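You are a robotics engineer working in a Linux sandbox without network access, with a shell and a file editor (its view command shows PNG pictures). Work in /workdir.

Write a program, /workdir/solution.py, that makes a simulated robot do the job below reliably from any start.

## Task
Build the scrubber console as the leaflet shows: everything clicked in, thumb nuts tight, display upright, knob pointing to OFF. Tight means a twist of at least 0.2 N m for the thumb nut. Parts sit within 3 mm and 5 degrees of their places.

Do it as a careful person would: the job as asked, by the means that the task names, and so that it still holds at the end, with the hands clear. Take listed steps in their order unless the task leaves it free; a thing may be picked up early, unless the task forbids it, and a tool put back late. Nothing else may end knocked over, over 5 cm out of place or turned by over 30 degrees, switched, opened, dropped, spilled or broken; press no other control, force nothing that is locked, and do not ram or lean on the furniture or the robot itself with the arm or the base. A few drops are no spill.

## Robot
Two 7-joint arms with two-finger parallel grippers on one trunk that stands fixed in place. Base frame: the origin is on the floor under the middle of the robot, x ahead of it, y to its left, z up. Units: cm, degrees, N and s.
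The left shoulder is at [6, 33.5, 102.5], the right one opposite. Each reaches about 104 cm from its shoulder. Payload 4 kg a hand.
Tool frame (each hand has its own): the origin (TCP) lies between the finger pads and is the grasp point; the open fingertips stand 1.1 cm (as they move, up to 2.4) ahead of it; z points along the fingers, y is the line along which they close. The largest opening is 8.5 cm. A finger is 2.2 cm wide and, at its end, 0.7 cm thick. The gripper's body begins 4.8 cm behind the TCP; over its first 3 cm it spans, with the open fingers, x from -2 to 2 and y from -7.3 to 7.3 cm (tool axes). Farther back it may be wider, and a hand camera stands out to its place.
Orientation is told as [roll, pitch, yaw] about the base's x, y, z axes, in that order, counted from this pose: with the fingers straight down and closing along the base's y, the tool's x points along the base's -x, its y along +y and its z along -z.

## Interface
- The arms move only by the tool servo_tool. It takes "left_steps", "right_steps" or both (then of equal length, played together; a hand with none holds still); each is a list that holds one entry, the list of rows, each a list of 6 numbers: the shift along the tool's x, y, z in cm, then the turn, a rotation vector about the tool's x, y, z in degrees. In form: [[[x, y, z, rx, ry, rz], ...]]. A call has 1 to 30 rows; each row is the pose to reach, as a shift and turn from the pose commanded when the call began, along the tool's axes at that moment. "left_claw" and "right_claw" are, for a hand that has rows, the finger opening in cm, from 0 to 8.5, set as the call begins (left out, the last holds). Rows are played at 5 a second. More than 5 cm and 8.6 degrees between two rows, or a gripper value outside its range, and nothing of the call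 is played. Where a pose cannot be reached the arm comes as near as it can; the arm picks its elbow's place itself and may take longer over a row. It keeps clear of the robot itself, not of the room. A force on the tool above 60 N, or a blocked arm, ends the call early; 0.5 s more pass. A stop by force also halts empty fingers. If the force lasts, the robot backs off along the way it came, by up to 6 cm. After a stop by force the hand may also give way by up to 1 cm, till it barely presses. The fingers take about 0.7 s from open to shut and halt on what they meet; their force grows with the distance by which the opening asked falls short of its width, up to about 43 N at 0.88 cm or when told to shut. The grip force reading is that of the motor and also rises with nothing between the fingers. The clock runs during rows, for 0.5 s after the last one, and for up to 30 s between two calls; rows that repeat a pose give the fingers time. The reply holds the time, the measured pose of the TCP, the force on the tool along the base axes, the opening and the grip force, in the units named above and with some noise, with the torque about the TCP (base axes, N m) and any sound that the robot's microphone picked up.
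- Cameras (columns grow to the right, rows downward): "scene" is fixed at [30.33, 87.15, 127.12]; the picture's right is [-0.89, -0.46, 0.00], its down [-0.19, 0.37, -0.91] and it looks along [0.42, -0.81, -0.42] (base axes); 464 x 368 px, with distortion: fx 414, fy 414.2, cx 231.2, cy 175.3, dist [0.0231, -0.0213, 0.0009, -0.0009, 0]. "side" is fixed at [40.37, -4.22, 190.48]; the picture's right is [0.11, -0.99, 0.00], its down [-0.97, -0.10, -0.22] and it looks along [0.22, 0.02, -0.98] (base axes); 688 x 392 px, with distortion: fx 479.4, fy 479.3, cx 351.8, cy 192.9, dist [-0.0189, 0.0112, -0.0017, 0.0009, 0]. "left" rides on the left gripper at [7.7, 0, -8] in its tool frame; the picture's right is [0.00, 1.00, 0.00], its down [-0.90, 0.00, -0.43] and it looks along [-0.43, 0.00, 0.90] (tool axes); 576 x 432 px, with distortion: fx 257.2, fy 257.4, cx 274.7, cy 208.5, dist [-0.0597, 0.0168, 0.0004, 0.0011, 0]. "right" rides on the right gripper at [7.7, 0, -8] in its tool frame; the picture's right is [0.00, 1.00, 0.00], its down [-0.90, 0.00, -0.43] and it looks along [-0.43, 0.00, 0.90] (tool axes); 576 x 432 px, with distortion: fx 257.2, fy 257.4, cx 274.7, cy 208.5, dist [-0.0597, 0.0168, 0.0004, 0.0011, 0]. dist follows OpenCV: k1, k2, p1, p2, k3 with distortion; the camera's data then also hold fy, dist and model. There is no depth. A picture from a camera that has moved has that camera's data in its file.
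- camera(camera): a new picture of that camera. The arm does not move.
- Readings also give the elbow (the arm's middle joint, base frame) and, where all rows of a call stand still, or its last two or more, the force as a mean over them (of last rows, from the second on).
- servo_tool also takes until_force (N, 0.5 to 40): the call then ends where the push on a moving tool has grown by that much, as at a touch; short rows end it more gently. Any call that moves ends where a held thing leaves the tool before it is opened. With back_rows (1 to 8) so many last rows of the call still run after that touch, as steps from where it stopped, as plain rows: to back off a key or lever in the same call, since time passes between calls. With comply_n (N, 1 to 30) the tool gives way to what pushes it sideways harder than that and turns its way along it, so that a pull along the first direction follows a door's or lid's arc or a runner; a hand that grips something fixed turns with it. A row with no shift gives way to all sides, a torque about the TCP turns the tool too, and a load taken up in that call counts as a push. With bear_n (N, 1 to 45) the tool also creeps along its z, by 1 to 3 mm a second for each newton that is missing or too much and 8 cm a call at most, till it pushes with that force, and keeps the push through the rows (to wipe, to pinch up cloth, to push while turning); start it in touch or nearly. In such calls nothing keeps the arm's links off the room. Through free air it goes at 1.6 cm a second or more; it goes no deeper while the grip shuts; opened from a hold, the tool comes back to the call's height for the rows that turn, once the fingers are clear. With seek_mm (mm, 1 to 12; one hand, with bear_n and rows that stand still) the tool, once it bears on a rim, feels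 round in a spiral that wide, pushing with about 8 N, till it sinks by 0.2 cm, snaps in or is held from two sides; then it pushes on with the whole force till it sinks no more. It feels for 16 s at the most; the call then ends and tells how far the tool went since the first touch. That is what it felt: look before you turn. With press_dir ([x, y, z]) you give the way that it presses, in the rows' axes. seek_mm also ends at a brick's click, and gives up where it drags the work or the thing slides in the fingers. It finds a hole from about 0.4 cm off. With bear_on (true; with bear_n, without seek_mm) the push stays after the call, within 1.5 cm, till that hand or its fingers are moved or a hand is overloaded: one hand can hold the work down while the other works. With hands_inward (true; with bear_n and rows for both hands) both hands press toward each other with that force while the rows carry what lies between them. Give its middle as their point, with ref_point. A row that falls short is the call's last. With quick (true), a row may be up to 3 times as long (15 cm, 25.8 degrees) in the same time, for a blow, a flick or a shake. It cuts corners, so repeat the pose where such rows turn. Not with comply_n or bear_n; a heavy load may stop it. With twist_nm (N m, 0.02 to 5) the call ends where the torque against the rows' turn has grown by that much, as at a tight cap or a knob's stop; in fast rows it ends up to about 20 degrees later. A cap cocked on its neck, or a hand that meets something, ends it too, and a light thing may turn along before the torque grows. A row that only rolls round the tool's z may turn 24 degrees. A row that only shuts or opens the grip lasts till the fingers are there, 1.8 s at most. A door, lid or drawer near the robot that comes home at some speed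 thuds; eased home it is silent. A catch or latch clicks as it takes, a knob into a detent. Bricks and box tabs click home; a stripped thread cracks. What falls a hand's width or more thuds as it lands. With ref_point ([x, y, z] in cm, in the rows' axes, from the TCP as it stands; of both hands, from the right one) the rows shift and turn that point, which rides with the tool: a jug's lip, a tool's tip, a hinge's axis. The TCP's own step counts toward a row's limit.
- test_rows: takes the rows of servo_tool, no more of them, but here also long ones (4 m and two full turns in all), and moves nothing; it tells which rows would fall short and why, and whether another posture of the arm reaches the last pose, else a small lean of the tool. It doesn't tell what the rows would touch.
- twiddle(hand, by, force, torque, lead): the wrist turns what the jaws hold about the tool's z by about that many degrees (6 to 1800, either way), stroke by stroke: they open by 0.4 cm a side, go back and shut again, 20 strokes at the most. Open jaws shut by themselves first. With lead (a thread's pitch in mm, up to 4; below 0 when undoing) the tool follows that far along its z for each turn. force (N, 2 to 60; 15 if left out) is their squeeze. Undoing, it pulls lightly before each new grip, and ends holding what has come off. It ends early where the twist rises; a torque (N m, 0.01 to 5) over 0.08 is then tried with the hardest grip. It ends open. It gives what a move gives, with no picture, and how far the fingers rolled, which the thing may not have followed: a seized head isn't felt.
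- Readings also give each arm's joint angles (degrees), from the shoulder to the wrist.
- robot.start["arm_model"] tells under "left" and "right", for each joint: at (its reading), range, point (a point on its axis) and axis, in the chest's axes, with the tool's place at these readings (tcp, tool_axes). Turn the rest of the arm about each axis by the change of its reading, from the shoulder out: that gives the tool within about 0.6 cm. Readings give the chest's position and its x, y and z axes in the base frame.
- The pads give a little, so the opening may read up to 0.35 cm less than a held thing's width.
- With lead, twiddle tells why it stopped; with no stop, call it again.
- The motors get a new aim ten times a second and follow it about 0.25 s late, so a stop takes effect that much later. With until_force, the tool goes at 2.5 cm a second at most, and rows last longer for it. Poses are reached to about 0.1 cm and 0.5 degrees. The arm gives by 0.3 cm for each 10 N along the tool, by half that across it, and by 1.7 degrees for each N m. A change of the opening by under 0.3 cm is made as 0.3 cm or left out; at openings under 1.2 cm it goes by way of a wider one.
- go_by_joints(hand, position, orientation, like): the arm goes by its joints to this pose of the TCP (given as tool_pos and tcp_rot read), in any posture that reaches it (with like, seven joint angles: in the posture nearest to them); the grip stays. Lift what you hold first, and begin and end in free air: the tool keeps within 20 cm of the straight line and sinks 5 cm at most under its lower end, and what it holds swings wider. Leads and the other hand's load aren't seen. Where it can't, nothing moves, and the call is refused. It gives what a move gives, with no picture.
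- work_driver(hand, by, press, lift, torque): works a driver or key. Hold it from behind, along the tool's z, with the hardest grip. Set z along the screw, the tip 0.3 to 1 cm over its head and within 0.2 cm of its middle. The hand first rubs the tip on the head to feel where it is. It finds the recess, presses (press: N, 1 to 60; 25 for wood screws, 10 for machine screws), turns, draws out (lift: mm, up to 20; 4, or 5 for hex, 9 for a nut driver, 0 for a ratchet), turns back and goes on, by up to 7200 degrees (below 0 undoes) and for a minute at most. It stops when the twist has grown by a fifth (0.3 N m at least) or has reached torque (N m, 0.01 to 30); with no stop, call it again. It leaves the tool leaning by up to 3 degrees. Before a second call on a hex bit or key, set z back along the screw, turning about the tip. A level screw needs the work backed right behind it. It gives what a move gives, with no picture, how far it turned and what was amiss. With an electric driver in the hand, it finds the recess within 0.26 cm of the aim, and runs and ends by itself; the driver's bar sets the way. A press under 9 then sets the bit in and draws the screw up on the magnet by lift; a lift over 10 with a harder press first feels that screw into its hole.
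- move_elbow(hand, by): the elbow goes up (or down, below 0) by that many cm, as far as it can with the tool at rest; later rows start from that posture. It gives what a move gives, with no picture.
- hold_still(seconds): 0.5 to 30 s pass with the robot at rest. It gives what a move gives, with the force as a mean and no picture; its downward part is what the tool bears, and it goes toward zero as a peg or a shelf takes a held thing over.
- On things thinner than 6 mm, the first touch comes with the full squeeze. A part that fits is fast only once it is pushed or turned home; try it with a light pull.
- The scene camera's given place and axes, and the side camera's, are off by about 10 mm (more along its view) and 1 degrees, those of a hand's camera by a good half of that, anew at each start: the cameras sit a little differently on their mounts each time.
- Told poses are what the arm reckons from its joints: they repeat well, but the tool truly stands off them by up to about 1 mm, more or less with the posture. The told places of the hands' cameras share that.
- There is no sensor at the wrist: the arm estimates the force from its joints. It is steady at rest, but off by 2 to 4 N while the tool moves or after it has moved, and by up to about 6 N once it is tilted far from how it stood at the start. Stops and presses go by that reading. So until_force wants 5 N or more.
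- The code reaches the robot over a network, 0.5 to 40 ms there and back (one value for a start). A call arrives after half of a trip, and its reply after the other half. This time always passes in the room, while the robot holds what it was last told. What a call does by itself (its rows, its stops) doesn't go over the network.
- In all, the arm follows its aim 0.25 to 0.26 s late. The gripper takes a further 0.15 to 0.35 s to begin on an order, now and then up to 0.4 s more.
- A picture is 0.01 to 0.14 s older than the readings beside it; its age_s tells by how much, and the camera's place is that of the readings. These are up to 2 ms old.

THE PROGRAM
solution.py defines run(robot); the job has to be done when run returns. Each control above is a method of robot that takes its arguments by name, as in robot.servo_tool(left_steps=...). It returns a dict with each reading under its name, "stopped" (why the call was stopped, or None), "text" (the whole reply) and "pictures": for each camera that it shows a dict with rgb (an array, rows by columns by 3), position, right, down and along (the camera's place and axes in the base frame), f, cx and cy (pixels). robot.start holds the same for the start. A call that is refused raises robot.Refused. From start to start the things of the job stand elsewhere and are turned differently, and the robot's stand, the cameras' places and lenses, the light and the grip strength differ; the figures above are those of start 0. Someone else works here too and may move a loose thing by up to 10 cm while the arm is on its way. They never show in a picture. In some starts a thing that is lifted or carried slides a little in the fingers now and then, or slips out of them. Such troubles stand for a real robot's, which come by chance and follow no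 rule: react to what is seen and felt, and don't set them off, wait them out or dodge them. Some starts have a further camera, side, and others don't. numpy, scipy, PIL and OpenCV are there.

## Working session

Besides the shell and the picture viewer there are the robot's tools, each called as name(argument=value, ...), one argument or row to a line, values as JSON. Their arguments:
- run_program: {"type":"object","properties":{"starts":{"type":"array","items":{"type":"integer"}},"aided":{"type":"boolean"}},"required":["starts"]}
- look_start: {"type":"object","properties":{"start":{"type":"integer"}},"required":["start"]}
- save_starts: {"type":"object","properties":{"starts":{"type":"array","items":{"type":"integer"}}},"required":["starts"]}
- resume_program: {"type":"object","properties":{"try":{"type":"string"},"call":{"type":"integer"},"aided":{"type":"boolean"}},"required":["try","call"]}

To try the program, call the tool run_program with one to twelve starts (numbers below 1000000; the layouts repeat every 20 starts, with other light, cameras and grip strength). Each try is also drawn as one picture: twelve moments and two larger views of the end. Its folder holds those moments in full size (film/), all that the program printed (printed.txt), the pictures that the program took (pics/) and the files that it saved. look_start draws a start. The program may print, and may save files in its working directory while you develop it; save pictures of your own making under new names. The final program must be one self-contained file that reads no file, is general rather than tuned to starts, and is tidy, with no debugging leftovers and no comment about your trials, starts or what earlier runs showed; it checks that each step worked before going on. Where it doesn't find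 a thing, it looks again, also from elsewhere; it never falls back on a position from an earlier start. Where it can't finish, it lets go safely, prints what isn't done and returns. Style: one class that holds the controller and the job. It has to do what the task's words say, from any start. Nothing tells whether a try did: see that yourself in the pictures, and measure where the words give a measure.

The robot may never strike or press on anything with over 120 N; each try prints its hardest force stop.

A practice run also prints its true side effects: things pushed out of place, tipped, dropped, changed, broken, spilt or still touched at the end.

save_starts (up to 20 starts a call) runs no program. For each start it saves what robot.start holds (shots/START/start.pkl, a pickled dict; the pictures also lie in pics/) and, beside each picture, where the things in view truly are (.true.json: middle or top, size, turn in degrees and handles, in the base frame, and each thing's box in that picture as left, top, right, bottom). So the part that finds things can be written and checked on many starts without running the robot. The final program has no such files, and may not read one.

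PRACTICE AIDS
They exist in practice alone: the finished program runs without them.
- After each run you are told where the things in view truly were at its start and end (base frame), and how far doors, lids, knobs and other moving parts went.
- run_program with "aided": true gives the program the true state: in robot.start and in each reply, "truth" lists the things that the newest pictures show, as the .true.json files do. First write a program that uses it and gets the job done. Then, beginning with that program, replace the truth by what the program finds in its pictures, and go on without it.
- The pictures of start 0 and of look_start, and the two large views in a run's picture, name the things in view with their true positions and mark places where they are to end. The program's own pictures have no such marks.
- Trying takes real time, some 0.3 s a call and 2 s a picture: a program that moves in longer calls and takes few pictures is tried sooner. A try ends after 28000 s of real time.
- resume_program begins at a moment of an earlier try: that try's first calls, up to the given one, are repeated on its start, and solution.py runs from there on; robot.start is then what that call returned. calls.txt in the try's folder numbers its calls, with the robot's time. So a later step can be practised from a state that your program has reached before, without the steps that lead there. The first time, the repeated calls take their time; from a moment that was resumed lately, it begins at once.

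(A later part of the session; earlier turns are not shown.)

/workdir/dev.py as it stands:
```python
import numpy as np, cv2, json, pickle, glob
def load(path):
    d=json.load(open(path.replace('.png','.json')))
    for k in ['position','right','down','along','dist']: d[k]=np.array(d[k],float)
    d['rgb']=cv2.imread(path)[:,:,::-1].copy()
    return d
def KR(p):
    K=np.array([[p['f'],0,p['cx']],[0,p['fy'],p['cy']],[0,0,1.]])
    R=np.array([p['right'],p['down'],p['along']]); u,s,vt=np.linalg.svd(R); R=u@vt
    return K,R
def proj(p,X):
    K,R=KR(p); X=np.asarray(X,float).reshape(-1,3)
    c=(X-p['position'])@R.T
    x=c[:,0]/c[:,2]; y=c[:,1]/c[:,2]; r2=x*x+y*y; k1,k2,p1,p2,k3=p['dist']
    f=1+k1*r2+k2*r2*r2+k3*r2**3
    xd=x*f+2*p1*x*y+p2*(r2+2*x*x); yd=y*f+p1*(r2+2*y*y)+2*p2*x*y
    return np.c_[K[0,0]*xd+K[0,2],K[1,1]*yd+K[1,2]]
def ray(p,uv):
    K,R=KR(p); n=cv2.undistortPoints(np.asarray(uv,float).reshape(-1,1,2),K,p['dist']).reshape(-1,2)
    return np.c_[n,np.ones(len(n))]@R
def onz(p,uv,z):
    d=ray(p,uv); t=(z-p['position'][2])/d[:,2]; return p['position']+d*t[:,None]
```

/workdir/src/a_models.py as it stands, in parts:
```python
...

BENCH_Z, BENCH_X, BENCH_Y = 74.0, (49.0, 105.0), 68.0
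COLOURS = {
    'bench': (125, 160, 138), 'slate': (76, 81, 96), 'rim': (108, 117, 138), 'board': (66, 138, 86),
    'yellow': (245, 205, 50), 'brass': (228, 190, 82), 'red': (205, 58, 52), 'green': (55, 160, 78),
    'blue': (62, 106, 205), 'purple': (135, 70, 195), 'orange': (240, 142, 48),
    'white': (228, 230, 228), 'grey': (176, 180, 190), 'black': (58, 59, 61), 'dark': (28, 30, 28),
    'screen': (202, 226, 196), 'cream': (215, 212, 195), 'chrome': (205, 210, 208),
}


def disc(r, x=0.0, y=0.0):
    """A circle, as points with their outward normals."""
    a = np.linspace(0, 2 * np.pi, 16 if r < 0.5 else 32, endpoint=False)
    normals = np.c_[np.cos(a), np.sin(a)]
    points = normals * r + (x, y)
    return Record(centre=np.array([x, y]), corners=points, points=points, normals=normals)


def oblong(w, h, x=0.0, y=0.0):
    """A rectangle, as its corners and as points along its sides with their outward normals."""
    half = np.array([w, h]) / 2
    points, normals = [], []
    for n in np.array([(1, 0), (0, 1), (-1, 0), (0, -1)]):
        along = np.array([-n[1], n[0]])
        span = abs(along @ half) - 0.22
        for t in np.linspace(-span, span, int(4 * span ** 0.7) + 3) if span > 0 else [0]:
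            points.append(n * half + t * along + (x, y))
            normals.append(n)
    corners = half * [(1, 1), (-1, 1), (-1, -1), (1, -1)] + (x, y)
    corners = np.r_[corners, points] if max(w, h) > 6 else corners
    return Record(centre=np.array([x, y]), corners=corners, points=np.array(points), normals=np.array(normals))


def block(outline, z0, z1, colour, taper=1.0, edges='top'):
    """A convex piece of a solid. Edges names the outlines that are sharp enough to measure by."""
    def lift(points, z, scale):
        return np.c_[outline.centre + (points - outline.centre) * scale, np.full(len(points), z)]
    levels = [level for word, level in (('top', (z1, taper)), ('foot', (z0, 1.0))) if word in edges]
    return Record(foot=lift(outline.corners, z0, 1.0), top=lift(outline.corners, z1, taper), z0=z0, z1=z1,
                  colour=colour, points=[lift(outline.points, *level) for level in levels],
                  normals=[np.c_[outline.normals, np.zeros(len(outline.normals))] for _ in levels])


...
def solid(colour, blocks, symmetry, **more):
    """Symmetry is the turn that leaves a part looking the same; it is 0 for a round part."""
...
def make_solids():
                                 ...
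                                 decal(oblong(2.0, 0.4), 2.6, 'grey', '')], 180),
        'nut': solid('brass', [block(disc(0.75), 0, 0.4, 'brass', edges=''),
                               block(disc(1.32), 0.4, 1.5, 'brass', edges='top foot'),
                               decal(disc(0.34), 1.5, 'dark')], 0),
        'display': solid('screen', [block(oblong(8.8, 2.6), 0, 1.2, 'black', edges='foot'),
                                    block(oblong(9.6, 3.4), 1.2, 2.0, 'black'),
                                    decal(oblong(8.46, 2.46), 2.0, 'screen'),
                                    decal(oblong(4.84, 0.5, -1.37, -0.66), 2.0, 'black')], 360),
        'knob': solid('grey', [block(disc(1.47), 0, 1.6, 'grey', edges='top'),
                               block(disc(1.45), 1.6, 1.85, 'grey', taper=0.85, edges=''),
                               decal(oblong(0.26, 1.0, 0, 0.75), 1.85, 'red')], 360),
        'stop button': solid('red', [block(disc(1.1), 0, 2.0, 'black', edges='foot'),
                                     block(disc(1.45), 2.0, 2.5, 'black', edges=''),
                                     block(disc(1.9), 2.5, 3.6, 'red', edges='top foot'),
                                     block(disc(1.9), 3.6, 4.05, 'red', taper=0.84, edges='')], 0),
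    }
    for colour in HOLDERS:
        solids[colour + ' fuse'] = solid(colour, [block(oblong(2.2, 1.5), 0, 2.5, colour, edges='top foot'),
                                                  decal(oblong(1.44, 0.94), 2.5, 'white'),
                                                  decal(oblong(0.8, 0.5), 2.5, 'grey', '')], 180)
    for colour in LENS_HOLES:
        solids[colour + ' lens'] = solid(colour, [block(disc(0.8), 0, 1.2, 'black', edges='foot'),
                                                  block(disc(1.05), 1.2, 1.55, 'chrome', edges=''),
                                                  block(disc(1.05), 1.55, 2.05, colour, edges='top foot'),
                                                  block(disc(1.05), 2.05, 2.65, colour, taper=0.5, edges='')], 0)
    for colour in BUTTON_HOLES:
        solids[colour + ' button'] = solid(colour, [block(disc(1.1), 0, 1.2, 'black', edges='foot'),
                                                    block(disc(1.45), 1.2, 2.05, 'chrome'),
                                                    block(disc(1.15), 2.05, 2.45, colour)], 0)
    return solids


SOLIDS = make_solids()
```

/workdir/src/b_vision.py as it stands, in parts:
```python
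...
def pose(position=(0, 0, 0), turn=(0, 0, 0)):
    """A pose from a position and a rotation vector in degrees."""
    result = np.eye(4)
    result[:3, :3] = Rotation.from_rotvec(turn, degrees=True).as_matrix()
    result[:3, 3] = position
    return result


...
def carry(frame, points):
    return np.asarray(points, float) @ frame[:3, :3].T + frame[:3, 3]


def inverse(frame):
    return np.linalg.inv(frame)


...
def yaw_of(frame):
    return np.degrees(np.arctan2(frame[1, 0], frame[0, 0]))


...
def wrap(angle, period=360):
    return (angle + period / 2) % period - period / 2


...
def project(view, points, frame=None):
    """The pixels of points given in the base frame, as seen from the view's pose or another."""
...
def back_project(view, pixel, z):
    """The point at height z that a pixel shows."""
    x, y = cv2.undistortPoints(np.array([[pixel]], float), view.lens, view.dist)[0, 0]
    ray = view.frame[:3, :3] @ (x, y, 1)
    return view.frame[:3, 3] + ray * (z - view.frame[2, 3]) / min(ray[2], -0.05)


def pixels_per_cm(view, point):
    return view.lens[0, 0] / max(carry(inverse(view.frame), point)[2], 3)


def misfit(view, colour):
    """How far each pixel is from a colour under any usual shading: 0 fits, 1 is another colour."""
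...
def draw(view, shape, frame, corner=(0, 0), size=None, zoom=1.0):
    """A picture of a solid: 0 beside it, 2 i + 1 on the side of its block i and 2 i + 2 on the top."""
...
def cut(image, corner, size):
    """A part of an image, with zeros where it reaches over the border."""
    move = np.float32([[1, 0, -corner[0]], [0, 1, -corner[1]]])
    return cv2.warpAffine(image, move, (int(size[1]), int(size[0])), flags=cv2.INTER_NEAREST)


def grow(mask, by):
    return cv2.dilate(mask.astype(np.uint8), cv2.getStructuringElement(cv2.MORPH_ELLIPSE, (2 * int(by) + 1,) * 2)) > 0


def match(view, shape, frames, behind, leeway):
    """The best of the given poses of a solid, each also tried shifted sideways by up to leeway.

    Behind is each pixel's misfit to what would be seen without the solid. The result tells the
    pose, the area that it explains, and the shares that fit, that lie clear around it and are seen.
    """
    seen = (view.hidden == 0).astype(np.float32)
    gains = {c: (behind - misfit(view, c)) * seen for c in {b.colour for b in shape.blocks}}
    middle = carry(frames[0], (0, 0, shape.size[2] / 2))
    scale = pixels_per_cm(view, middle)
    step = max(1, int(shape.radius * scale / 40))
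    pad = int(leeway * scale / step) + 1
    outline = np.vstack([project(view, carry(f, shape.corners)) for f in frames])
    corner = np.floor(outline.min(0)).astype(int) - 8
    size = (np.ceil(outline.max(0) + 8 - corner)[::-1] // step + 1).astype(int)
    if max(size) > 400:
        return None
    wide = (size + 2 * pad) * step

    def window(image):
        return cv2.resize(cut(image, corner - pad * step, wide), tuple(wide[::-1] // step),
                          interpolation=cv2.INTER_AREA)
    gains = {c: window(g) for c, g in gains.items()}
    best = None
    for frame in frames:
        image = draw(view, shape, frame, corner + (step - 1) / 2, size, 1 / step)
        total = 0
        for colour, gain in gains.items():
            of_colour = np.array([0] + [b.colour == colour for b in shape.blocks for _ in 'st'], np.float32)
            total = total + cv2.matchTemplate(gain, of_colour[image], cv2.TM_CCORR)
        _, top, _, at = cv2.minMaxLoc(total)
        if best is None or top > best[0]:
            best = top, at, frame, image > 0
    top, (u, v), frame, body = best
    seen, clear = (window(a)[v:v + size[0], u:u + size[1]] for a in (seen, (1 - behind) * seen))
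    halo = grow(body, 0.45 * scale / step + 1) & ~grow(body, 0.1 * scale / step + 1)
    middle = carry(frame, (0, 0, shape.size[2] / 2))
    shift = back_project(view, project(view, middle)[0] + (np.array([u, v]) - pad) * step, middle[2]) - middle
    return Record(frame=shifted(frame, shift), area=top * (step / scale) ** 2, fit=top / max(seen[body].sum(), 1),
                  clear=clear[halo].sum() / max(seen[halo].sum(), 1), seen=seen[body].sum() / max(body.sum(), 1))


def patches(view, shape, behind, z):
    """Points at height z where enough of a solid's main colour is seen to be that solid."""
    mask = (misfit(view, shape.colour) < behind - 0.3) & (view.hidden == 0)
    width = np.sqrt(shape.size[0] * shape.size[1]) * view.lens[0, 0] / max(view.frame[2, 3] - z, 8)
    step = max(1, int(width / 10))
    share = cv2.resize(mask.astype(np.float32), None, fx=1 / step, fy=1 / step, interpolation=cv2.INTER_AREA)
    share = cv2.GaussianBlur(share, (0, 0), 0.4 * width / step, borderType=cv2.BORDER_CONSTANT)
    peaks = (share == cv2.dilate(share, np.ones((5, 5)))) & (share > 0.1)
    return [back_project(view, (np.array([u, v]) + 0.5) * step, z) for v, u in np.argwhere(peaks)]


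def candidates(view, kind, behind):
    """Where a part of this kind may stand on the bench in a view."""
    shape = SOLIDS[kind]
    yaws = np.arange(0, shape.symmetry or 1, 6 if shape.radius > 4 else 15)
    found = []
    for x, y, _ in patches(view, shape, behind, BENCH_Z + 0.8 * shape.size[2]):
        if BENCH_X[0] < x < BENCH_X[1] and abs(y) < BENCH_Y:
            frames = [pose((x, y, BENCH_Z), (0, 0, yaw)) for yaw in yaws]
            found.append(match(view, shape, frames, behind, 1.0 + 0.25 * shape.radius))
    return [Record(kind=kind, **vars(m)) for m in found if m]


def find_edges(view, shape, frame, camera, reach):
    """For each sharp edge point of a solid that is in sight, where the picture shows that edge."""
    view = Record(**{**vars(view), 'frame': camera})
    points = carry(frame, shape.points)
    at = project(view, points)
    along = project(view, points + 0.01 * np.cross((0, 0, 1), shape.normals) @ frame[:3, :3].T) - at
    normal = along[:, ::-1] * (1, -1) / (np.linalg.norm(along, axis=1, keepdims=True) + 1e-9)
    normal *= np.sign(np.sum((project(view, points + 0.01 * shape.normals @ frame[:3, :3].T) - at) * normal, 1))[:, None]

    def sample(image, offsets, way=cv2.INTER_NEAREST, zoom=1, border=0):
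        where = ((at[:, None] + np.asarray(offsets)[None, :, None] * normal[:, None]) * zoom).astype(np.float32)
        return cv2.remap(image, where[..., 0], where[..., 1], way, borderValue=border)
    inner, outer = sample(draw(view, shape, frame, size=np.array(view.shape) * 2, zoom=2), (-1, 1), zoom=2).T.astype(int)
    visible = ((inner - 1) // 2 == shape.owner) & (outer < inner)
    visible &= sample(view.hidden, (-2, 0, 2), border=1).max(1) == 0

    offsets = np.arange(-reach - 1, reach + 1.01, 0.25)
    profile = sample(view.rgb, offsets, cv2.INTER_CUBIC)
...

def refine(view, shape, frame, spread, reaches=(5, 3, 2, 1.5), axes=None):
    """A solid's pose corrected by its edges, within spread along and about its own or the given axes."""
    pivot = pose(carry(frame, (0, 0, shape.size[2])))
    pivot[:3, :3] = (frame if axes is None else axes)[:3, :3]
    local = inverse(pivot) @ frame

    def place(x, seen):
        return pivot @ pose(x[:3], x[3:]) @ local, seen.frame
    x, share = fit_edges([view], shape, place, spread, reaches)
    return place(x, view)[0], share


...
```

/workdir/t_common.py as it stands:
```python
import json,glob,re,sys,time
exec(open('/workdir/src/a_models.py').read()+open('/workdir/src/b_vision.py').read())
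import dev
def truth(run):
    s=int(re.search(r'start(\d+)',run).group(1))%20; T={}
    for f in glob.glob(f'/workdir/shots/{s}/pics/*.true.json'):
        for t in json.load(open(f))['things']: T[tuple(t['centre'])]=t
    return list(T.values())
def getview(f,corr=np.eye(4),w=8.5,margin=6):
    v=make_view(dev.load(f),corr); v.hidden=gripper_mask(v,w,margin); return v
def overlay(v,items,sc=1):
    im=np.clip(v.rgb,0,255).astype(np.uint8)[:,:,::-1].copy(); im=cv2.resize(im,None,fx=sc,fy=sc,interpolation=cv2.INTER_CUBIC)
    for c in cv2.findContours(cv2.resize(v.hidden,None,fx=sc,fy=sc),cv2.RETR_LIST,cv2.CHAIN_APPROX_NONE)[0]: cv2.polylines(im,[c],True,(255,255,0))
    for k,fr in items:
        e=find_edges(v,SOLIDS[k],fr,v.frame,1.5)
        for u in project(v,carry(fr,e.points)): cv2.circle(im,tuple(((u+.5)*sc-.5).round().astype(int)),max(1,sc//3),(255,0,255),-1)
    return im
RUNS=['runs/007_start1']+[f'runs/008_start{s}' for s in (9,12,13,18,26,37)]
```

```bash
cd /workdir && python - <<'EOF'
import pickle,numpy as np
for s in (0,1,7,13):
    d=pickle.load(open(f'shots/{s}/start.pkl','rb'))
    if s==0:
        print([k for k in d]); print(d['arm_model']['left']); print(d['text'][:900]); print(d['pictures']['left'].keys())
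    print(d['chest position'],d['chest axes'],d['left_tool_pos'],d['right_tool_pos'])
import pickle
for k,(c,H) in pickle.load(open('cals.pkl','rb')).items(): print(k,H[:3,3].round(2),np.degrees(np.arctan2(H[1,0],H[0,0])).round(2))
EOF
grep -n -i -A3 "test_rows" ex*.py | head -30; cat runs/00[1-3]*/printed.txt | head -30
```

```text
['stopped', 'text', 'clock', 'left_tool_pos', 'left_tcp_rot', 'left_ft_force', 'left_moment', 'left_width', 'left_finger_force', 'left_joint angles', 'left_elbow', 'right_tool_pos', 'right_tcp_rot', 'right_ft_force', 'right_moment', 'right_width', 'right_finger_force', 'right_joint angles', 'right_elbow', 'chest position', 'chest axes', 'pictures', 'arm_model']
{'at': [3.39, 17.43, -31.35, 82.39, 9.04, 82.62, 145.33], 'range': [[-175.0, 175.0], [-126.0, 126.0], [-175.0, 175.0], [2.0, 145.0], [-175.0, 175.0], [-117.0, 117.0], [-175.0, 175.0]], 'point': [[6.0, 33.0, -12.84], [6.03, 33.54, 0.0], [12.36, 33.8, 20.07], [18.3, 32.9, 40.24], [34.95, 20.61, 37.69], [43.58, 14.61, 36.34], [43.59, 14.58, 19.6]], 'axis': [[0.0, 0.0, -1.0], [0.0591, 0.9983, 0.0], [0.299, -0.0177, 0.9541], [0.5459, 0.8232, -0.1558], [0.8154, -0.5648, -0.1272], [0.5694, 0.822, -0.0001], [0.001, -0.0008, -1.0]], 'slides': [False, False, False, False, False, False, False], 'tcp': [43.6, 14.57, 5.39], 'tool_axes': [[-1.0, 0.0006, -0.001], [0.0006, 1.0, -0.0008], [0.001, -0.0008, -1.0]]}
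clock: 0.0
left_tool_pos: [43.61, 14.56, 107.88]
left_tcp_rot: [0.0, -0.1, -0.1]
left_ft_force: [0.0, 0.0, 0.0]
left_moment: [0.0, 0.0, 0.0]
left_width: 8.51
left_finger_force: 0.0
left_joint angles: [3.4, 17.4, -31.3, 82.4, 9.0, 82.6, 145.3]
left_elbow: [18.33, 32.9, 142.69]
right_tool_pos: [46.97, -27.34, 108.04]
right_tcp_rot: [0.1, -0.1, 0.0]
right_ft_force: [0.0, 0.0, 0.0]
right_moment: [0.0, 0.0, 0.0]
right_width: 8.51
right_finger_force: 0.1
right_joint angles: [-37.5, 31.1, -76.4, 82.3, 30.1, 89.6, 143.1]
right_elbow: [22.2, -46.7, 138.8]
chest position: [-0.02, -0.01, 102.47]
chest axes: [[1.0, -0.0004, 0.0], [0.0004, 1.0, 0.0], [0.0, 0.0, 1.0]]
dict_keys(['position', 'right', 'down', 'along', 'f', 'cx', 'cy', 'fy', 'dist', 'model', 'age_s', 'rgb'])
[-0.02, -0.01, 102.47] [[1.0, -0.0004, 0.0], [0.0004, 1.0, 0.0], [0.0, 0.0, 1.0]] [43.61, 14.56, 107.88] [46.97, -27.34, 108.04]
[0.0, -0.0, 102.48] [[1.0, -0.0004, 0.0], [0.0004, 1.0, 0.0], [0.0, 0.0, 1.0]] [51.18, 18.23, 102.33] [41.52, -19.72, 110.09]
[0.0, 0.01, 102.48] [[1.0, -0.0004, 0.0], [0.0004, 1.0, 0.0], [0.0, 0.0, 1.0]] [50.62, 19.72, 100.45] [49.2, -23.12, 100.8]
[0.01, 0.0, 102.47] [[1.0, -0.0004, 0.0], [0.0004, 1.0, 0.0], [0.0, 0.0, 1.0]] [44.17, 12.81, 108.61] [49.7, -22.0, 101.46]
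('runs/007_start1', 'left') [7.599e+01 5.000e-02 7.394e+01] -90.03
('runs/007_start1', 'right') [ 7.601e+01 -1.000e-02  7.398e+01] -90.16
('runs/008_start9', 'left') [ 7.597e+01 -6.000e-02  7.395e+01] -89.88
('runs/008_start9', 'right') [ 7.592e+01 -5.000e-02  7.405e+01] -90.08
('runs/008_start12', 'left') [75.89  0.08 73.93] -90.02
('runs/008_start12', 'right') [75.94 -0.1  74.01] -89.7
('runs/008_start13', 'left') [ 7.606e+01 -3.000e-02  7.400e+01] -90.02
('runs/008_start13', 'right') [ 7.605e+01 -6.000e-02  7.413e+01] -89.8
('runs/008_start18', 'left') [ 7.599e+01 -4.000e-02  7.391e+01] -89.95
('runs/008_start18', 'right') [ 7.595e+01 -7.000e-02  7.411e+01] -89.81
('runs/008_start26', 'left') [7.601e+01 6.000e-02 7.409e+01] -90.22
('runs/008_start26', 'right') [7.592e+01 3.000e-02 7.410e+01] -89.86
('runs/008_start37', 'left') [7.599e+01 2.000e-02 7.392e+01] -89.91
('runs/008_start37', 'right') [ 7.604e+01 -5.000e-02  7.410e+01] -89.91
clock: 1.7
left_tool_pos: [61.96, 11.98, 105.02]
left_tcp_rot: [-0.2, -24.8, 0.1]
left_ft_force: [-0.7, 0.6, -0.2]
left_moment: [-0.13, 0.1, 0.04]
left_width: 8.51
left_finger_force: 0.0
left_joint angles: [9.7, 26.7, -25.7, 79.2, 28.3, 57.2, 137.6]
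left_elbow: [24.51, 30.42, 140.21]
right_tool_pos: [46.97, -27.34, 108.04]
right_tcp_rot: [0.0, -0.1, 0.0]
right_ft_force: [0.6, -1.0, -0.3]
right_moment: [0.2, 0.06, 0.04]
right_width: 8.51
right_finger_force: 0.1
right_joint angles: [-37.5, 31.1, -76.4, 82.3, 30.1, 89.6, 143.1]
right_elbow: [22.2, -46.7, 138.8]
left joints allow a turn about the tool's z of: [50.0, -360.0]
chest position: [-0.02, -0.01, 102.47]
chest axes: [[1.0, 0.0, 0.0], [0.0, 1.0, 0.0], [0.0, 0.0, 1.0]] dict_keys([])
taken
short left [86, -2, 96] [85.75 10.11 95.89]
short left [86, -2, 88] [85.63  8.18 94.58]
short left [76, 0, 92] [75.83 17.96 89.72]
short right [83, -31, 84] [ 77.65 -30.45  87.5 ]
```

```bash
cd /workdir && python - <<'EOF'
from t_common import *
import pickle
np.set_printoptions(suppress=True,precision=0,linewidth=200)
cals=pickle.load(open('cals.pkl','rb'))
def samp(v,P):
    u=project(v,P).round().astype(int); return np.median([v.rgb[b,a] for a,b in u],0)
for r in RUNS:
    T={t['name']:t for t in truth(r)}
    corr,H=cals[r,'left']; fs=sorted(glob.glob(f'{r}/pics/*_left.png'))
    v=getview(fs[2],corr); t=T['console fascia']; F=pose([*t['centre'][:2],74],(0,0,t['yaw']))
    a=samp(v,carry(F,[(-5,1,.6),(5,1,.6),(-11,4,.6),(11,4,.6),(0,-6,.6)]))
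    v=getview(fs[4],corr); b=samp(v,carry(H,[(x,7.8,5.9) for x in (-8,-4,0,4,8)])); c=samp(v,carry(H,[(x,2,.4) for x in (-6,-4,0,2,5)]))
    corr,H=cals[r,'right']; fs=sorted(glob.glob(f'{r}/pics/*_right.png'))
    v=getview(fs[2],corr); t=T['relay board']; F=pose([*t['centre'][:2],74],(0,0,t['yaw']))
    d=samp(v,carry(F,[(8,0,.6),(8,-3,.6),(-8.1,0,.6),(-8.1,3,.6),(2.6,-4.4,.6)]))
    v=getview(fs[1],corr); bg=misfit(v,'bench')
    m=[m for m in candidates(v,'knob',bg) if m.frame[1,3]<-44 and m.clear>.5]
    e=[samp(v,carry(k.frame,[(.7,0,1.85),(-.7,0,1.85),(0,-.7,1.85),(.5,-.5,1.85),(0,.7,1.85)])) for k in m]
    print(r,a,b,c,d,e)
EOF
```

```text
runs/007_start1 [81. 90. 95.] [111. 124. 136.] [111. 122. 134.] [ 71. 133.  87.] [array([167., 178., 176.], dtype=float32), array([165., 168., 158.], dtype=float32)]
runs/008_start9 [77. 85. 88.] [105. 119. 126.] [107. 120. 130.] [ 65. 127.  80.] [array([167., 176., 175.], dtype=float32)]
runs/008_start12 [79. 86. 91.] [102. 114. 122.] [107. 119. 129.] [ 72. 131.  87.] [array([165., 175., 173.], dtype=float32)]
runs/008_start13 [78. 86. 91.] [103. 116. 124.] [106. 120. 129.] [ 65. 127.  81.] [array([167., 178., 176.], dtype=float32)]
runs/008_start18 [78. 84. 88.] [105. 117. 126.] [107. 119. 129.] [ 71. 132.  87.] []
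runs/008_start26 [79. 87. 92.] [100. 114. 122.] [103. 116. 124.] [ 68. 130.  84.] []
runs/008_start37 [80. 87. 93.] [103. 114. 123.] [105. 116. 127.] [ 69. 133.  86.] []
```

```bash
cd /workdir && python - <<'EOF'
import re
s=open('src/a_models.py').read()
a=s.index("COLOURS = {"); b=s.index("def disc")
s=s[:a]+'''COLOURS = {
    'bench': (125, 160, 138), 'slate': (79, 86, 92), 'rim': (105, 116, 127), 'board': (68, 131, 84),
    'yellow': (232, 208, 70), 'brass': (218, 190, 86), 'red': (202, 74, 66), 'green': (68, 168, 94),
    'blue': (68, 112, 194), 'purple': (144, 97, 196), 'orange': (231, 154, 70),
    'white': (222, 225, 220), 'grey': (166, 175, 174), 'black': (64, 68, 66), 'dark': (30, 30, 24),
    'screen': (191, 213, 183), 'cream': (203, 208, 187), 'chrome': (180, 191, 184),
}


'''+s[b:]
s=s.replace("""block(disc(1.9), 2.5, 3.6, 'red', edges='top foot'),
                                     block(disc(1.9), 3.6, 4.05, 'red', taper=0.84, edges='')""","""block(disc(1.9), 2.5, 3.6, 'red', edges='foot'),
                                     block(disc(1.9), 3.6, 4.05, 'red', taper=0.84, edges='foot')""")
s=s.replace("""block(disc(1.05), 1.55, 2.05, colour, edges='top foot'),
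                                                  block(disc(1.05), 2.05, 2.65, colour, taper=0.5, edges='')""","""block(disc(1.05), 1.55, 2.05, colour, edges='foot'),
                                                  block(disc(1.05), 2.05, 2.65, colour, taper=0.5, edges='foot')""")
s=s.replace("""block(disc(1.47), 0, 1.6, 'grey', edges='top'),
                               block(disc(1.45), 1.6, 1.85, 'grey', taper=0.85, edges=''),""","""block(disc(1.47), 0, 1.6, 'grey', edges='foot'),
                               block(disc(1.47), 1.6, 1.85, 'grey', taper=0.85, edges='foot'),""")
open('src/a_models.py','w').write(s)
EOF
python t_close.py | head -16; python t_cal.py | sed 's/.*| //'
```

```text
none runs/008_start13 relay -0.8878164
none runs/008_start37 display -0.39939043
display        6 mean [-0.06 -0.    0.01] maxabs [0.15 0.15 0.3 ] min share/fit/clear [0.83 0.54 0.94] shift 0.05
relay          13 mean [-0.04  0.02 -0.02] maxabs [0.17 0.1  0.78] min share/fit/clear [1.   0.71 0.93] shift 0.06
yellow fuse    7 mean [-0.04  0.03 -0.12] maxabs [0.22 0.08 0.97] min share/fit/clear [0.93 0.59 0.88] shift 0.06
green fuse     7 mean [-0.04  0.03 -0.07] maxabs [0.21 0.08 0.62] min share/fit/clear [0.89 0.63 0.9 ] shift 0.04
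fascia         7 mean [-0.02  0.05 -0.1 ] maxabs [0.2  0.1  0.44] min share/fit/clear [0.91 0.44 0.95] shift 0.11
red fuse       7 mean [-0.02  0.02 -0.11] maxabs [0.17 0.05 0.58] min share/fit/clear [0.98 0.5  0.92] shift 0.04
orange lens    7 mean [-0.01 -0.02  0.  ] maxabs [0.09 0.14 0.  ] min share/fit/clear [0.75 0.61 0.92] shift 0.05
purple lens    7 mean [-0.01  0.    0.  ] maxabs [0.1  0.08 0.  ] min share/fit/clear [0.91 0.78 0.92] shift 0.05
nut            14 mean [-0.04 -0.04  0.  ] maxabs [0.11 0.13 0.  ] min share/fit/clear [0.61 0.58 0.92] shift 0.05
blue button    7 mean [-0.03 -0.04  0.  ] maxabs [0.08 0.17 0.  ] min share/fit/clear [0.5  0.68 0.92] shift 0.04
board          7 mean [-0.02 -0.02  0.07] maxabs [0.09 0.1  0.47] min share/fit/clear [0.92 0.41 0.95] shift 0.11
green button   7 mean [-0.03 -0.03  0.  ] maxabs [0.07 0.14 0.  ] min share/fit/clear [0.5  0.62 0.93] shift 0.04
stop button    7 mean [-0.03 -0.05  0.  ] maxabs [0.09 0.13 0.  ] min share/fit/clear [0.41 0.73 0.95] shift 0.04
white button   7 mean [-0.02 -0.09  0.  ] maxabs [0.11 0.19 0.  ] min share/fit/clear [0.2  0.82 0.94] shift 0.13
0.92 0.95 0.9 007_start1 left [-0.1   0.28  0.23] [ 0.16 -0.1   0.03] [75.987  0.044 73.944] -90.05 0.03 0.94 1.9
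0.94 0.91 0.94 007_start1 right [-0.54  0.02 -0.13] [-0.19  0.31 -0.09] [76.006 -0.01  73.988] -90.15 0.05 0.94 1.7
0.92 0.92 0.97 008_start9 left [-0.04 -0.15 -0.73] [ 0.03 -0.76  0.15] [75.97  -0.059 73.963] -89.89 0.11 0.95 1.4
0.96 0.92 0.97 008_start9 right [ 0.08 -0.38 -0.21] [0.54 0.03 0.45] [75.921 -0.044 74.05 ] -90.08 0.04 0.95 1.2
0.94 0.96 0.92 008_start12 left [ 0.06  0.39 -0.46] [-0.38  0.19 -0.36] [75.894  0.08  73.939] -90.03 0.08 0.95 1.3
0.97 0.92 0.95 008_start12 right [-0.13  0.27  0.01] [ 0.54 -0.16 -0.49] [75.946 -0.097 74.005] -89.7 0.04 0.95 1.6
0.89 0.93 0.95 008_start13 left [ 0.55 -0.13 -0.13] [-0.55 -0.53  0.15] [76.063 -0.027 74.007] -90.07 0.1 0.93 1.6
0.94 0.95 0.94 008_start13 right [-0.16  0.06  0.33] [ 0.36 -0.46 -0.32] [76.048 -0.058 74.145] -89.79 0.05 0.94 1.5
0.93 0.92 0.91 008_start18 left [-0.25 -0.06  1.12] [-0.04  0.38 -0.62] [75.998 -0.041 73.908] -89.95 0.07 0.93 1.6
0.96 0.89 0.94 008_start18 right [-0.11  0.05  0.27] [-0.24  0.77 -1.04] [75.95  -0.067 74.12 ] -89.81 0.09 0.92 1.2
0.95 0.96 0.89 008_start26 left [ 0.38 -0.19 -0.09] [-0.18 -0.12  0.03] [76.016  0.055 74.095] -90.24 0.05 0.95 1.3
0.94 0.92 0.93 008_start26 right [-0.33  0.19  0.82] [0.2  0.03 0.34] [75.927  0.029 74.111] -89.81 0.02 0.94 1.1
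0.95 0.95 0.9 008_start37 left [-0.08  0.12 -0.04] [0.15 0.51 0.22] [75.994  0.024 73.923] -89.93 0.05 0.94 1.3
0.93 0.9 0.95 008_start37 right [0.66 0.19 0.11] [ 0.15 -0.19  0.17] [76.041 -0.054 74.096] -89.93 0.06 0.93 1.5
```

```bash
cd /workdir && cat > t_ov.py <<'EOF'
from t_common import *
import pickle
cals=pickle.load(open('cals.pkl','rb'))
ims=[]
for r in RUNS[1:4]:
    corr,H=cals[r,'right']; row=[]
    for k in ('white button','blue button','green button','orange lens','stop button','nut','knob'):
        best=None
        for f in sorted(glob.glob(f'{r}/pics/*_right.png'))[8:]:
            v=getview(f,corr); bg=misfit(v,'bench'); sh=SOLIDS[k]
            for m in candidates(v,k,bg):
                if k=='knob' and m.frame[1,3]>-45: continue
                if k=='white button' and m.frame[1,3]<-45: continue
                d=np.linalg.norm(m.frame[:2,3]-v.frame[:2,3]-(-3,0))
                if m.fit>.5 and m.clear>.7 and (best is None or d<best[0]): best=d,v,m
        if best is None: row.append(np.zeros((240,240,3),np.uint8)); continue
        d,v,m=best
        F,sc=refine(v,sh,m.frame,(.3,.3,.02,.05,.05,8 if sh.symmetry else .01),axes=np.eye(4))
        u=project(v,carry(F,(0,0,1.8)))[0].astype(int)
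        im=overlay(v,[(k,F)],3); row.append(cut(im,u*3-120,(240,240)))
    ims.append(np.hstack(row))
cv2.imwrite('v/a.png',np.vstack(ims))
EOF
python t_ov.py
```

```text
(no output)
```

View /workdir/v/a.png

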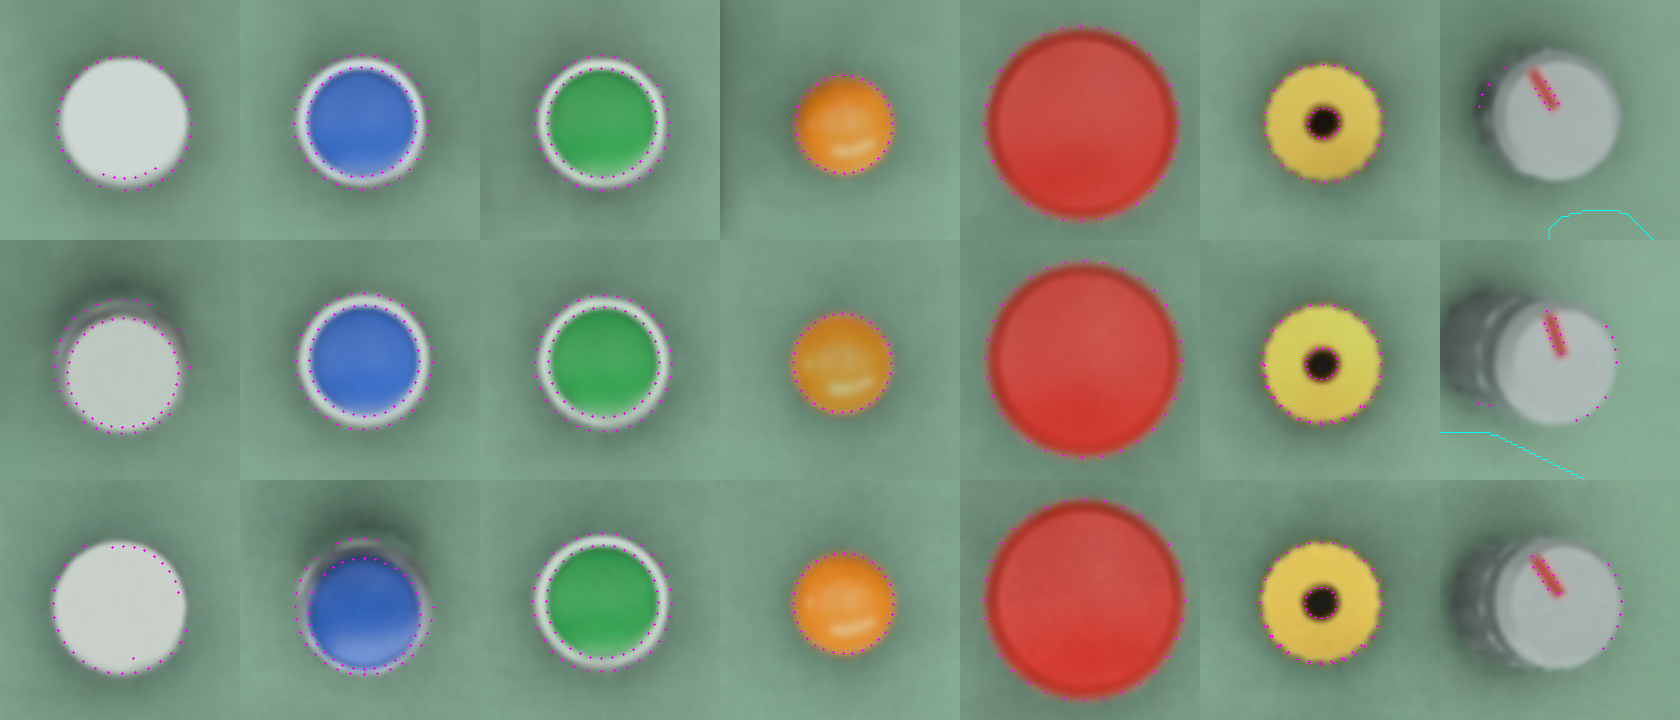

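```bash
cd /workdir && python - <<'EOF'
s=open('src/a_models.py').read()
s=s.replace("block(disc(1.45), 1.2, 2.05, 'chrome')","block(disc(1.42), 1.2, 2.05, 'chrome')")
s=s.replace("""block(disc(1.47), 0, 1.6, 'grey', edges='foot'),
                               block(disc(1.47), 1.6, 1.85, 'grey', taper=0.85, edges='foot'),""","""block(disc(1.4), 0, 1.85, 'grey'),""")
s=s.replace("return Record(centre=np.array([x, y]), corners=points, points=points, normals=normals)","return Record(centre=np.array([x, y]), half=np.zeros(2), r=r, corners=points, points=points, normals=normals)")
s=s.replace("return Record(centre=np.array([x, y]), corners=corners, points=np.array(points), normals=np.array(normals))","return Record(centre=np.array([x, y]), half=half, r=0.0, corners=corners,\n                  points=np.array(points), normals=np.array(normals))")
s=s.replace("                  colour=colour, points=[lift","                  outline=outline, colour=colour, points=[lift")
open('src/a_models.py','w').write(s)
s=open('src/b_vision.py').read()
a=s.index("def patches"); b=s.index("def find_edges")
s=s[:a]+'''def patches(view, shape, behind, z):
    """Points at height z where enough of a solid's main colour is seen to be that solid, the best first."""
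    mask = (misfit(view, shape.colour) < behind - 0.3) & (view.hidden == 0)
    width = np.sqrt(shape.size[0] * shape.size[1]) * view.lens[0, 0] / max(view.frame[2, 3] - z, 8)
    step = max(1, int(width / 10))
    share = cv2.resize(mask.astype(np.float32), None, fx=1 / step, fy=1 / step, interpolation=cv2.INTER_AREA)
    share = cv2.GaussianBlur(share, (0, 0), 0.4 * width / step, borderType=cv2.BORDER_CONSTANT)
    peaks = np.argwhere((share == cv2.dilate(share, np.ones((5, 5)))) & (share > 0.12))
    points = [back_project(view, (np.array([u, v]) + 0.5) * step, z)
              for v, u in sorted(peaks, key=lambda at: -share[tuple(at)])]
    return [p for p in points if BENCH_X[0] < p[0] < BENCH_X[1] and abs(p[1]) < BENCH_Y]


def hide(view, shape, frame, margin=3):
    view.hidden |= grow(draw(view, shape, frame), margin).astype(np.uint8)


def red_mark(view, frame):
    """Where a red mark lies on the top of a knob-sized part, in the part's frame, or None."""
    shape = SOLIDS['knob']
    rows, columns = np.nonzero(grow(draw(view, shape, frame) == 0, 1) == 0)
    r, g, b = view.rgb[rows, columns].T
    redness = np.maximum(r - np.maximum(g, b) - 15, 0)
    top = carry(frame, (0, 0, shape.size[2]))
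    if redness.sum() < 1.5 * pixels_per_cm(view, top) ** 2:
        return None
    return carry(inverse(frame), back_project(view, np.average(np.c_[columns, rows], 0, redness), top[2]))


def candidates(view, kind, behind):
    """Where a part of this kind may stand on the bench in a view."""
    shape = SOLIDS[kind]
    large = shape.radius > 4
    yaws = [0] if kind == 'knob' else np.arange(0, shape.symmetry or 1, 8 if large else 15)
    found = []
    for x, y, _ in patches(view, shape, behind, BENCH_Z + 0.8 * shape.size[2])[:3 if large else 12]:
        frames = [pose((x, y, BENCH_Z), (0, 0, yaw)) for yaw in yaws]
        m = match(view, shape, frames, behind, 1.0 + 0.25 * shape.radius)
        if m is None or m.seen < 0.55 or m.fit < 0.25 or m.clear < 0.6:
            continue
        if kind in ('knob', 'white button'):
            mark = red_mark(view, m.frame)
            if (mark is None) == (kind == 'knob'):
                continue
            if kind == 'knob':
                m.frame = m.frame @ pose(turn=(0, 0, np.degrees(np.arctan2(-mark[0], mark[1]))))
        found.append(Record(kind=kind, **vars(m)))
    return found


def gap_to(points, frame, blocks):
    """The least distance from some points to blocks, which count as filled down to the bench."""
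    local = carry(inverse(frame), points)
    least = np.inf
    for b in blocks:
        over = abs(local[:, :2] - b.outline.centre) - b.outline.half
        beside = np.linalg.norm(np.maximum(over, 0), axis=1) + np.minimum(over.max(1), 0) - b.outline.r
        both = np.c_[beside, local[:, 2] - b.z1]
        least = min(least, (np.linalg.norm(np.maximum(both, 0), axis=1) + np.minimum(both.max(1), 0)).min())
    return least


def overlap(one, other):
    """Whether two sightings claim the same piece of the bench."""
    small, large = sorted((one, other), key=lambda part: SOLIDS[part.kind].radius)
    return gap_to(small.frame[None, :3, 3], large.frame, SOLIDS[large.kind].blocks) < 0.4


def spot(view, kinds):
    """The parts of these kinds that stand on the bench in a view, the large ones masked off for the small."""
    behind = misfit(view, 'bench')
    view = Record(**{**vars(view), 'hidden': view.hidden.copy()})
    found = []
    for group in (['fascia'], ['board'], ['display'], [kind for kind in SOLIDS if SOLIDS[kind].radius < 4]):
        options = [m for kind in group if kind in kinds for m in candidates(view, kind, behind)]
        for m in sorted(options, key=lambda m: -m.area * m.clear):
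            if not any(overlap(m, other) for other in found):
                found.append(m)
                hide(view, SOLIDS[m.kind], m.frame)
    return found


'''+s[b:]
s=s.replace("reaches=(5, 3, 2, 1.5), axes=None","reaches=(3, 2, 1.5), axes=None")
open('src/b_vision.py','w').write(s)
EOF
cat > t_det.py <<'EOF'
from t_common import *
import pickle,collections
np.set_printoptions(suppress=True,precision=2,linewidth=200)
cals=pickle.load(open('cals.pkl','rb'))
NM={'board':'relay board','fascia':'console fascia','relay':'plug-in relay','nut':'thumb nut','display':'hour display','stop button':'stop button'}
def tname(k): return NM.get(k) or {'fuse':'cartridge fuse','lens':'signal lens','button':'push button','knob':'knob'}[k.split()[-1]]
good=collections.defaultdict(list);bad=collections.defaultdict(list)
JIG=solid('slate',[block(oblong(30.5,19.5),0,2,'slate'),block(oblong(26,16),0,6,'slate')],360)
for r in RUNS[:int(sys.argv[1])]:
  T=truth(r); t0=time.time(); cnt=collections.Counter(); n=0
  for h in ('left','right'):
    corr,H=cals[r,h]
    fs=sorted(glob.glob(f'{r}/pics/*_{h}.png'))
    for f in fs[1:4]+fs[8::3]:
        v=getview(f,corr); hide(v,JIG,H); n+=1
        for m in spot(v,[k for k in SOLIDS if k!='housing']):
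                k=m.kind
                d=[(np.linalg.norm(np.array(t['centre'][:2])-m.frame[:2,3]),t) for t in T]
                e,t=min(d,key=lambda a:a[0])
                ok=(e<0.8 and t['name']==tname(k)) or (k=='knob' and m.frame[1,3]<-43 and e>3)
                if ok and f in fs[1:4]: cnt[k]+=1
                (good if ok else bad)[k].append((m.fit,m.clear,m.area,e if k!='knob' else 0,abs(wrap(yaw_of(m.frame)-t['yaw'],SOLIDS[k].symmetry or 1)) if k!='knob' else 0,f[5:]+' '+(t['name'] if e<2 else str(m.frame[:2,3].round().tolist()))))
  print(r,round((time.time()-t0)/n,1),'missing',[k for k in SOLIDS if cnt[k]==0])
for k in good:
    g=np.array([a[:5] for a in good[k]]); print(k,len(g),'min',g[:,:3].min(0),'med',np.median(g[:,:3],0),'err',g[:,3:].max(0))
    for a in sorted(bad[k],key=lambda a:-min(a[0],a[1]))[:3]: print('     bad',np.array(a[:3]).round(2).tolist(),a[5])
EOF
time python t_det.py 7
```

```text
runs/007_start1 5.6 missing ['housing', 'green button']
runs/008_start9 5.5 missing ['housing', 'green fuse']
runs/008_start12 5.9 missing ['housing']
runs/008_start13 5.7 missing ['housing', 'green fuse']
runs/008_start18 4.5 missing ['housing', 'knob', 'green button']
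runs/008_start26 5.2 missing ['housing', 'knob']
runs/008_start37 6.1 missing ['housing', 'knob', 'green button']
fascia 21 min [  0.41   0.94 116.78] med [  0.44   0.95 166.15] err [0.41 4.  ]
     bad [0.27, 0.95, 58.66] 008_start9/pics/033_left.png console fascia
display 33 min [ 0.4   0.7  12.56] med [ 0.49  0.94 16.27] err [0.29 3.  ]
     bad [0.55, 0.93, 20.69] 008_start37/pics/058_right.png [54.0, -1.0]
     bad [0.45, 0.86, 9.96] 007_start1/pics/060_right.png [49.0, -29.0]
     bad [0.39, 0.77, 10.58] 008_start37/pics/033_left.png [49.0, 35.0]
relay 67 min [0.49 0.84 5.72] med [0.66 0.95 8.09] err [ 0.31 87.  ]
     bad [0.71, 0.95, 5.94] 008_start13/pics/027_left.png [53.0, 1.0]
     bad [0.53, 0.83, 6.12] 008_start9/pics/042_right.png [62.0, -4.0]
     bad [0.5, 0.73, 6.09] 008_start9/pics/010_left.png [58.0, 2.0]
green fuse 24 min [0.45 0.79 2.17] med [0.54 0.9  2.92] err [ 0.31 10.  ]
     bad [0.41, 0.72, 2.63] 008_start13/pics/015_left.png [83.0, -23.0]
yellow fuse 30 min [0.41 0.72 1.79] med [0.51 0.84 2.94] err [0.28 8.  ]
red fuse 26 min [0.3  0.79 1.35] med [0.44 0.89 2.57] err [ 0.26 11.  ]
nut 71 min [0.48 0.71 2.75] med [0.62 0.91 4.5 ] err [0.48 0.  ]
purple lens 37 min [0.6  0.85 2.25] med [0.71 0.91 3.61] err [0.36 0.  ]
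orange lens 36 min [0.52 0.77 2.45] med [0.57 0.89 3.09] err [0.25 0.  ]
     bad [0.36, 0.7, 1.15] 008_start37/pics/044_right.png thumb nut
     bad [0.34, 0.79, 0.91] 008_start13/pics/044_right.png thumb nut
     bad [0.28, 0.82, 1.09] 008_start13/pics/065_right.png thumb nut
board 23 min [ 0.3   0.83 35.38] med [ 0.37  0.92 59.6 ] err [0.47 5.  ]
stop button 33 min [0.51 0.79 8.02] med [ 0.64  0.88 10.21] err [0.31 0.  ]
white button 28 min [0.49 0.84 3.59] med [0.65 0.94 5.44] err [0.33 0.  ]
     bad [0.65, 0.63, 3.27] 008_start12/pics/027_left.png [49.0, -6.0]
     bad [0.65, 0.61, 4.95] 008_start26/pics/026_left.png [49.0, -10.0]
     bad [0.6, 0.63, 6.01] 008_start37/pics/079_right.png [93.0, -25.0]
knob 15 min [0.37 0.75 3.56] med [0.51 0.94 4.42] err [0. 0.]
     bad [0.63, 0.93, 4.52] 008_start26/pics/041_right.png [61.0, -40.0]
     bad [0.58, 0.94, 4.78] 008_start18/pics/068_right.png [54.0, -33.0]
     bad [0.57, 0.93, 4.2] 008_start37/pics/042_right.png [57.0, -40.0]
blue button 36 min [0.38 0.9  2.65] med [0.5  0.93 4.15] err [0.25 0.  ]
green button 20 min [0.29 0.92 1.99] med [0.38 0.94 3.13] err [0.4 0. ]
real	7m42.891s
user	7m41.934s
sys	0m1.125s
```

```bash
cd /workdir && cat > t_p.py <<'EOF'
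from t_common import *
import pickle,cProfile,pstats
np.set_printoptions(suppress=True,precision=2,linewidth=200)
cals=pickle.load(open('cals.pkl','rb'))
JIG=solid('slate',[block(oblong(30.5,19.5),0,2,'slate'),block(oblong(26,16),0,6,'slate')],360)
for r,h,k in (('runs/007_start1','right','green button'),('runs/008_start18','right','green button'),('runs/008_start9','left','green fuse'),('runs/008_start13','left','green fuse')):
  corr,H=cals[r,h]
  for f in sorted(glob.glob(f'{r}/pics/*_{h}.png'))[1:4:2]:
    v=getview(f,corr); hide(v,JIG,H); bg=misfit(v,'bench'); sh=SOLIDS[k]
    P=patches(v,sh,bg,76); print(f,len(P))
    for p in P[:14]:
        m=match(v,sh,[pose((*p[:2],74),(0,0,y)) for y in range(0,sh.symmetry or 1,15)],bg,1.4)
        if m.clear>.5 and p[0]<75: print('   ',p,np.array([m.fit,m.clear,m.seen]))
pr=cProfile.Profile(); pr.enable(); v=getview(f,corr); hide(v,JIG,H); spot(v,list(SOLIDS)); pr.disable()
pstats.Stats(pr).sort_stats('cumtime').print_stats(14)
EOF
python t_p.py | grep -v '^$'
```

```text
runs/007_start1/pics/044_right.png 4
    [ 54.45 -28.64  76.  ] [0.32 0.91 0.49]
runs/007_start1/pics/049_right.png 3
runs/008_start18/pics/045_right.png 3
runs/008_start18/pics/049_right.png 4
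    [58.7  17.42 76.  ] [0.08 0.9  0.64]
runs/008_start9/pics/010_left.png 0
runs/008_start9/pics/015_left.png 2
    [53.62 23.16 76.  ] [0.64 0.83 0.47]
runs/008_start13/pics/010_left.png 0
runs/008_start13/pics/015_left.png 3
    [ 54.44 -19.74  76.  ] [-0.01  0.79  1.  ]
    [53.99 24.42 76.  ] [0.58 0.88 0.5 ]
         148875 function calls in 5.401 seconds
   Ordered by: cumulative time
   List reduced from 182 to 14 due to restriction <14>
   ncalls  tottime  percall  cumtime  percall filename:lineno(function)
        1    0.000    0.000    5.380    5.380 <string>:375(spot)
       15    0.001    0.000    5.327    0.355 <string>:336(candidates)
       27    0.172    0.006    5.200    0.193 <string>:265(match)
      923    4.294    0.005    4.294    0.005 {matchTemplate}
      247    0.025    0.000    0.370    0.001 <string>:241(draw)
       92    0.112    0.001    0.344    0.004 <string>:223(misfit)
     1562    0.134    0.000    0.238    0.000 <string>:200(project)
     1422    0.195    0.000    0.195    0.000 {method 'reduce' of 'numpy.ufunc' objects}
       15    0.012    0.001    0.121    0.008 <string>:307(patches)
     1715    0.012    0.000    0.051    0.000 <string>:237(fill)
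      320    0.003    0.000    0.035    0.000 <string>:162(inverse)
```

```bash
cd /workdir && python - <<'EOF'
s=open('src/b_vision.py').read()
a=s.index("    best = None\n    for frame in frames:"); b=s.index("    seen, clear = (window")
s=s[:a]+'''
    def score(image, colours):
        total = 0
        for colour in colours:
            of_colour = np.array([0] + [b.colour == colour for b in shape.blocks for _ in 'st'], np.float32)
            total = total + cv2.matchTemplate(gains[colour], of_colour[image], cv2.TM_CCORR)
        return cv2.minMaxLoc(total)[1::2]
    options = [(frame, draw(view, shape, frame, corner + (step - 1) / 2, size, 1 / step)) for frame in frames]
    if len(options) > 12:
        options = sorted(options, key=lambda option: score(option[1], [shape.colour]))[-6:]
    (top, (u, v)), frame, body = max(((score(image, gains), frame, image > 0) for frame, image in options),
                                     key=lambda scored: scored[0])
'''+s[b:]
s=s.replace("step = max(1, int(shape.radius * scale / 40))","step = max(1, int(shape.radius * scale / 30))")
s=s.replace("[:3 if large else 12]","[:2 if large else 8]")
open('src/b_vision.py','w').write(s)
s=open('src/a_models.py').read()
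s=s.replace("(49.0, 105.0)","(50.5, 100.0)")
open('src/a_models.py','w').write(s)
EOF
python t_p.py | grep -v '^$' | sed -n 13,22p
```

```text
    [53.99 24.42 76.  ] [0.58 0.88 0.5 ]
         161811 function calls in 3.501 seconds
   Ordered by: cumulative time
   List reduced from 186 to 14 due to restriction <14>
   ncalls  tottime  percall  cumtime  percall filename:lineno(function)
        1    0.000    0.000    3.472    3.472 <string>:376(spot)
       15    0.002    0.000    3.413    0.228 <string>:337(candidates)
       41    0.101    0.002    3.262    0.080 <string>:265(match)
      317    0.056    0.000    2.458    0.008 <string>:289(score)
      698    2.387    0.003    2.387    0.003 {matchTemplate}
```

```bash
cd /workdir && python - <<'EOF'
import cv2,numpy as np,time
from scipy import fft
print(cv2.__version__,cv2.getNumThreads())
g=np.random.rand(110,110).astype(np.float32); t=np.random.rand(70,70).astype(np.float32)
def tm(f):
    t0=time.time(); [f() for _ in range(200)]; print(round((time.time()-t0)*5,3),'ms')
tm(lambda:cv2.matchTemplate(g,t,cv2.TM_CCORR))
G=fft.rfft2(g,(120,120))
tm(lambda:fft.irfft2(G*fft.rfft2(t,(120,120)).conj(),(120,120)))
EOF
```

```text
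4.12.0 2
5.361 ms
0.17 ms
```

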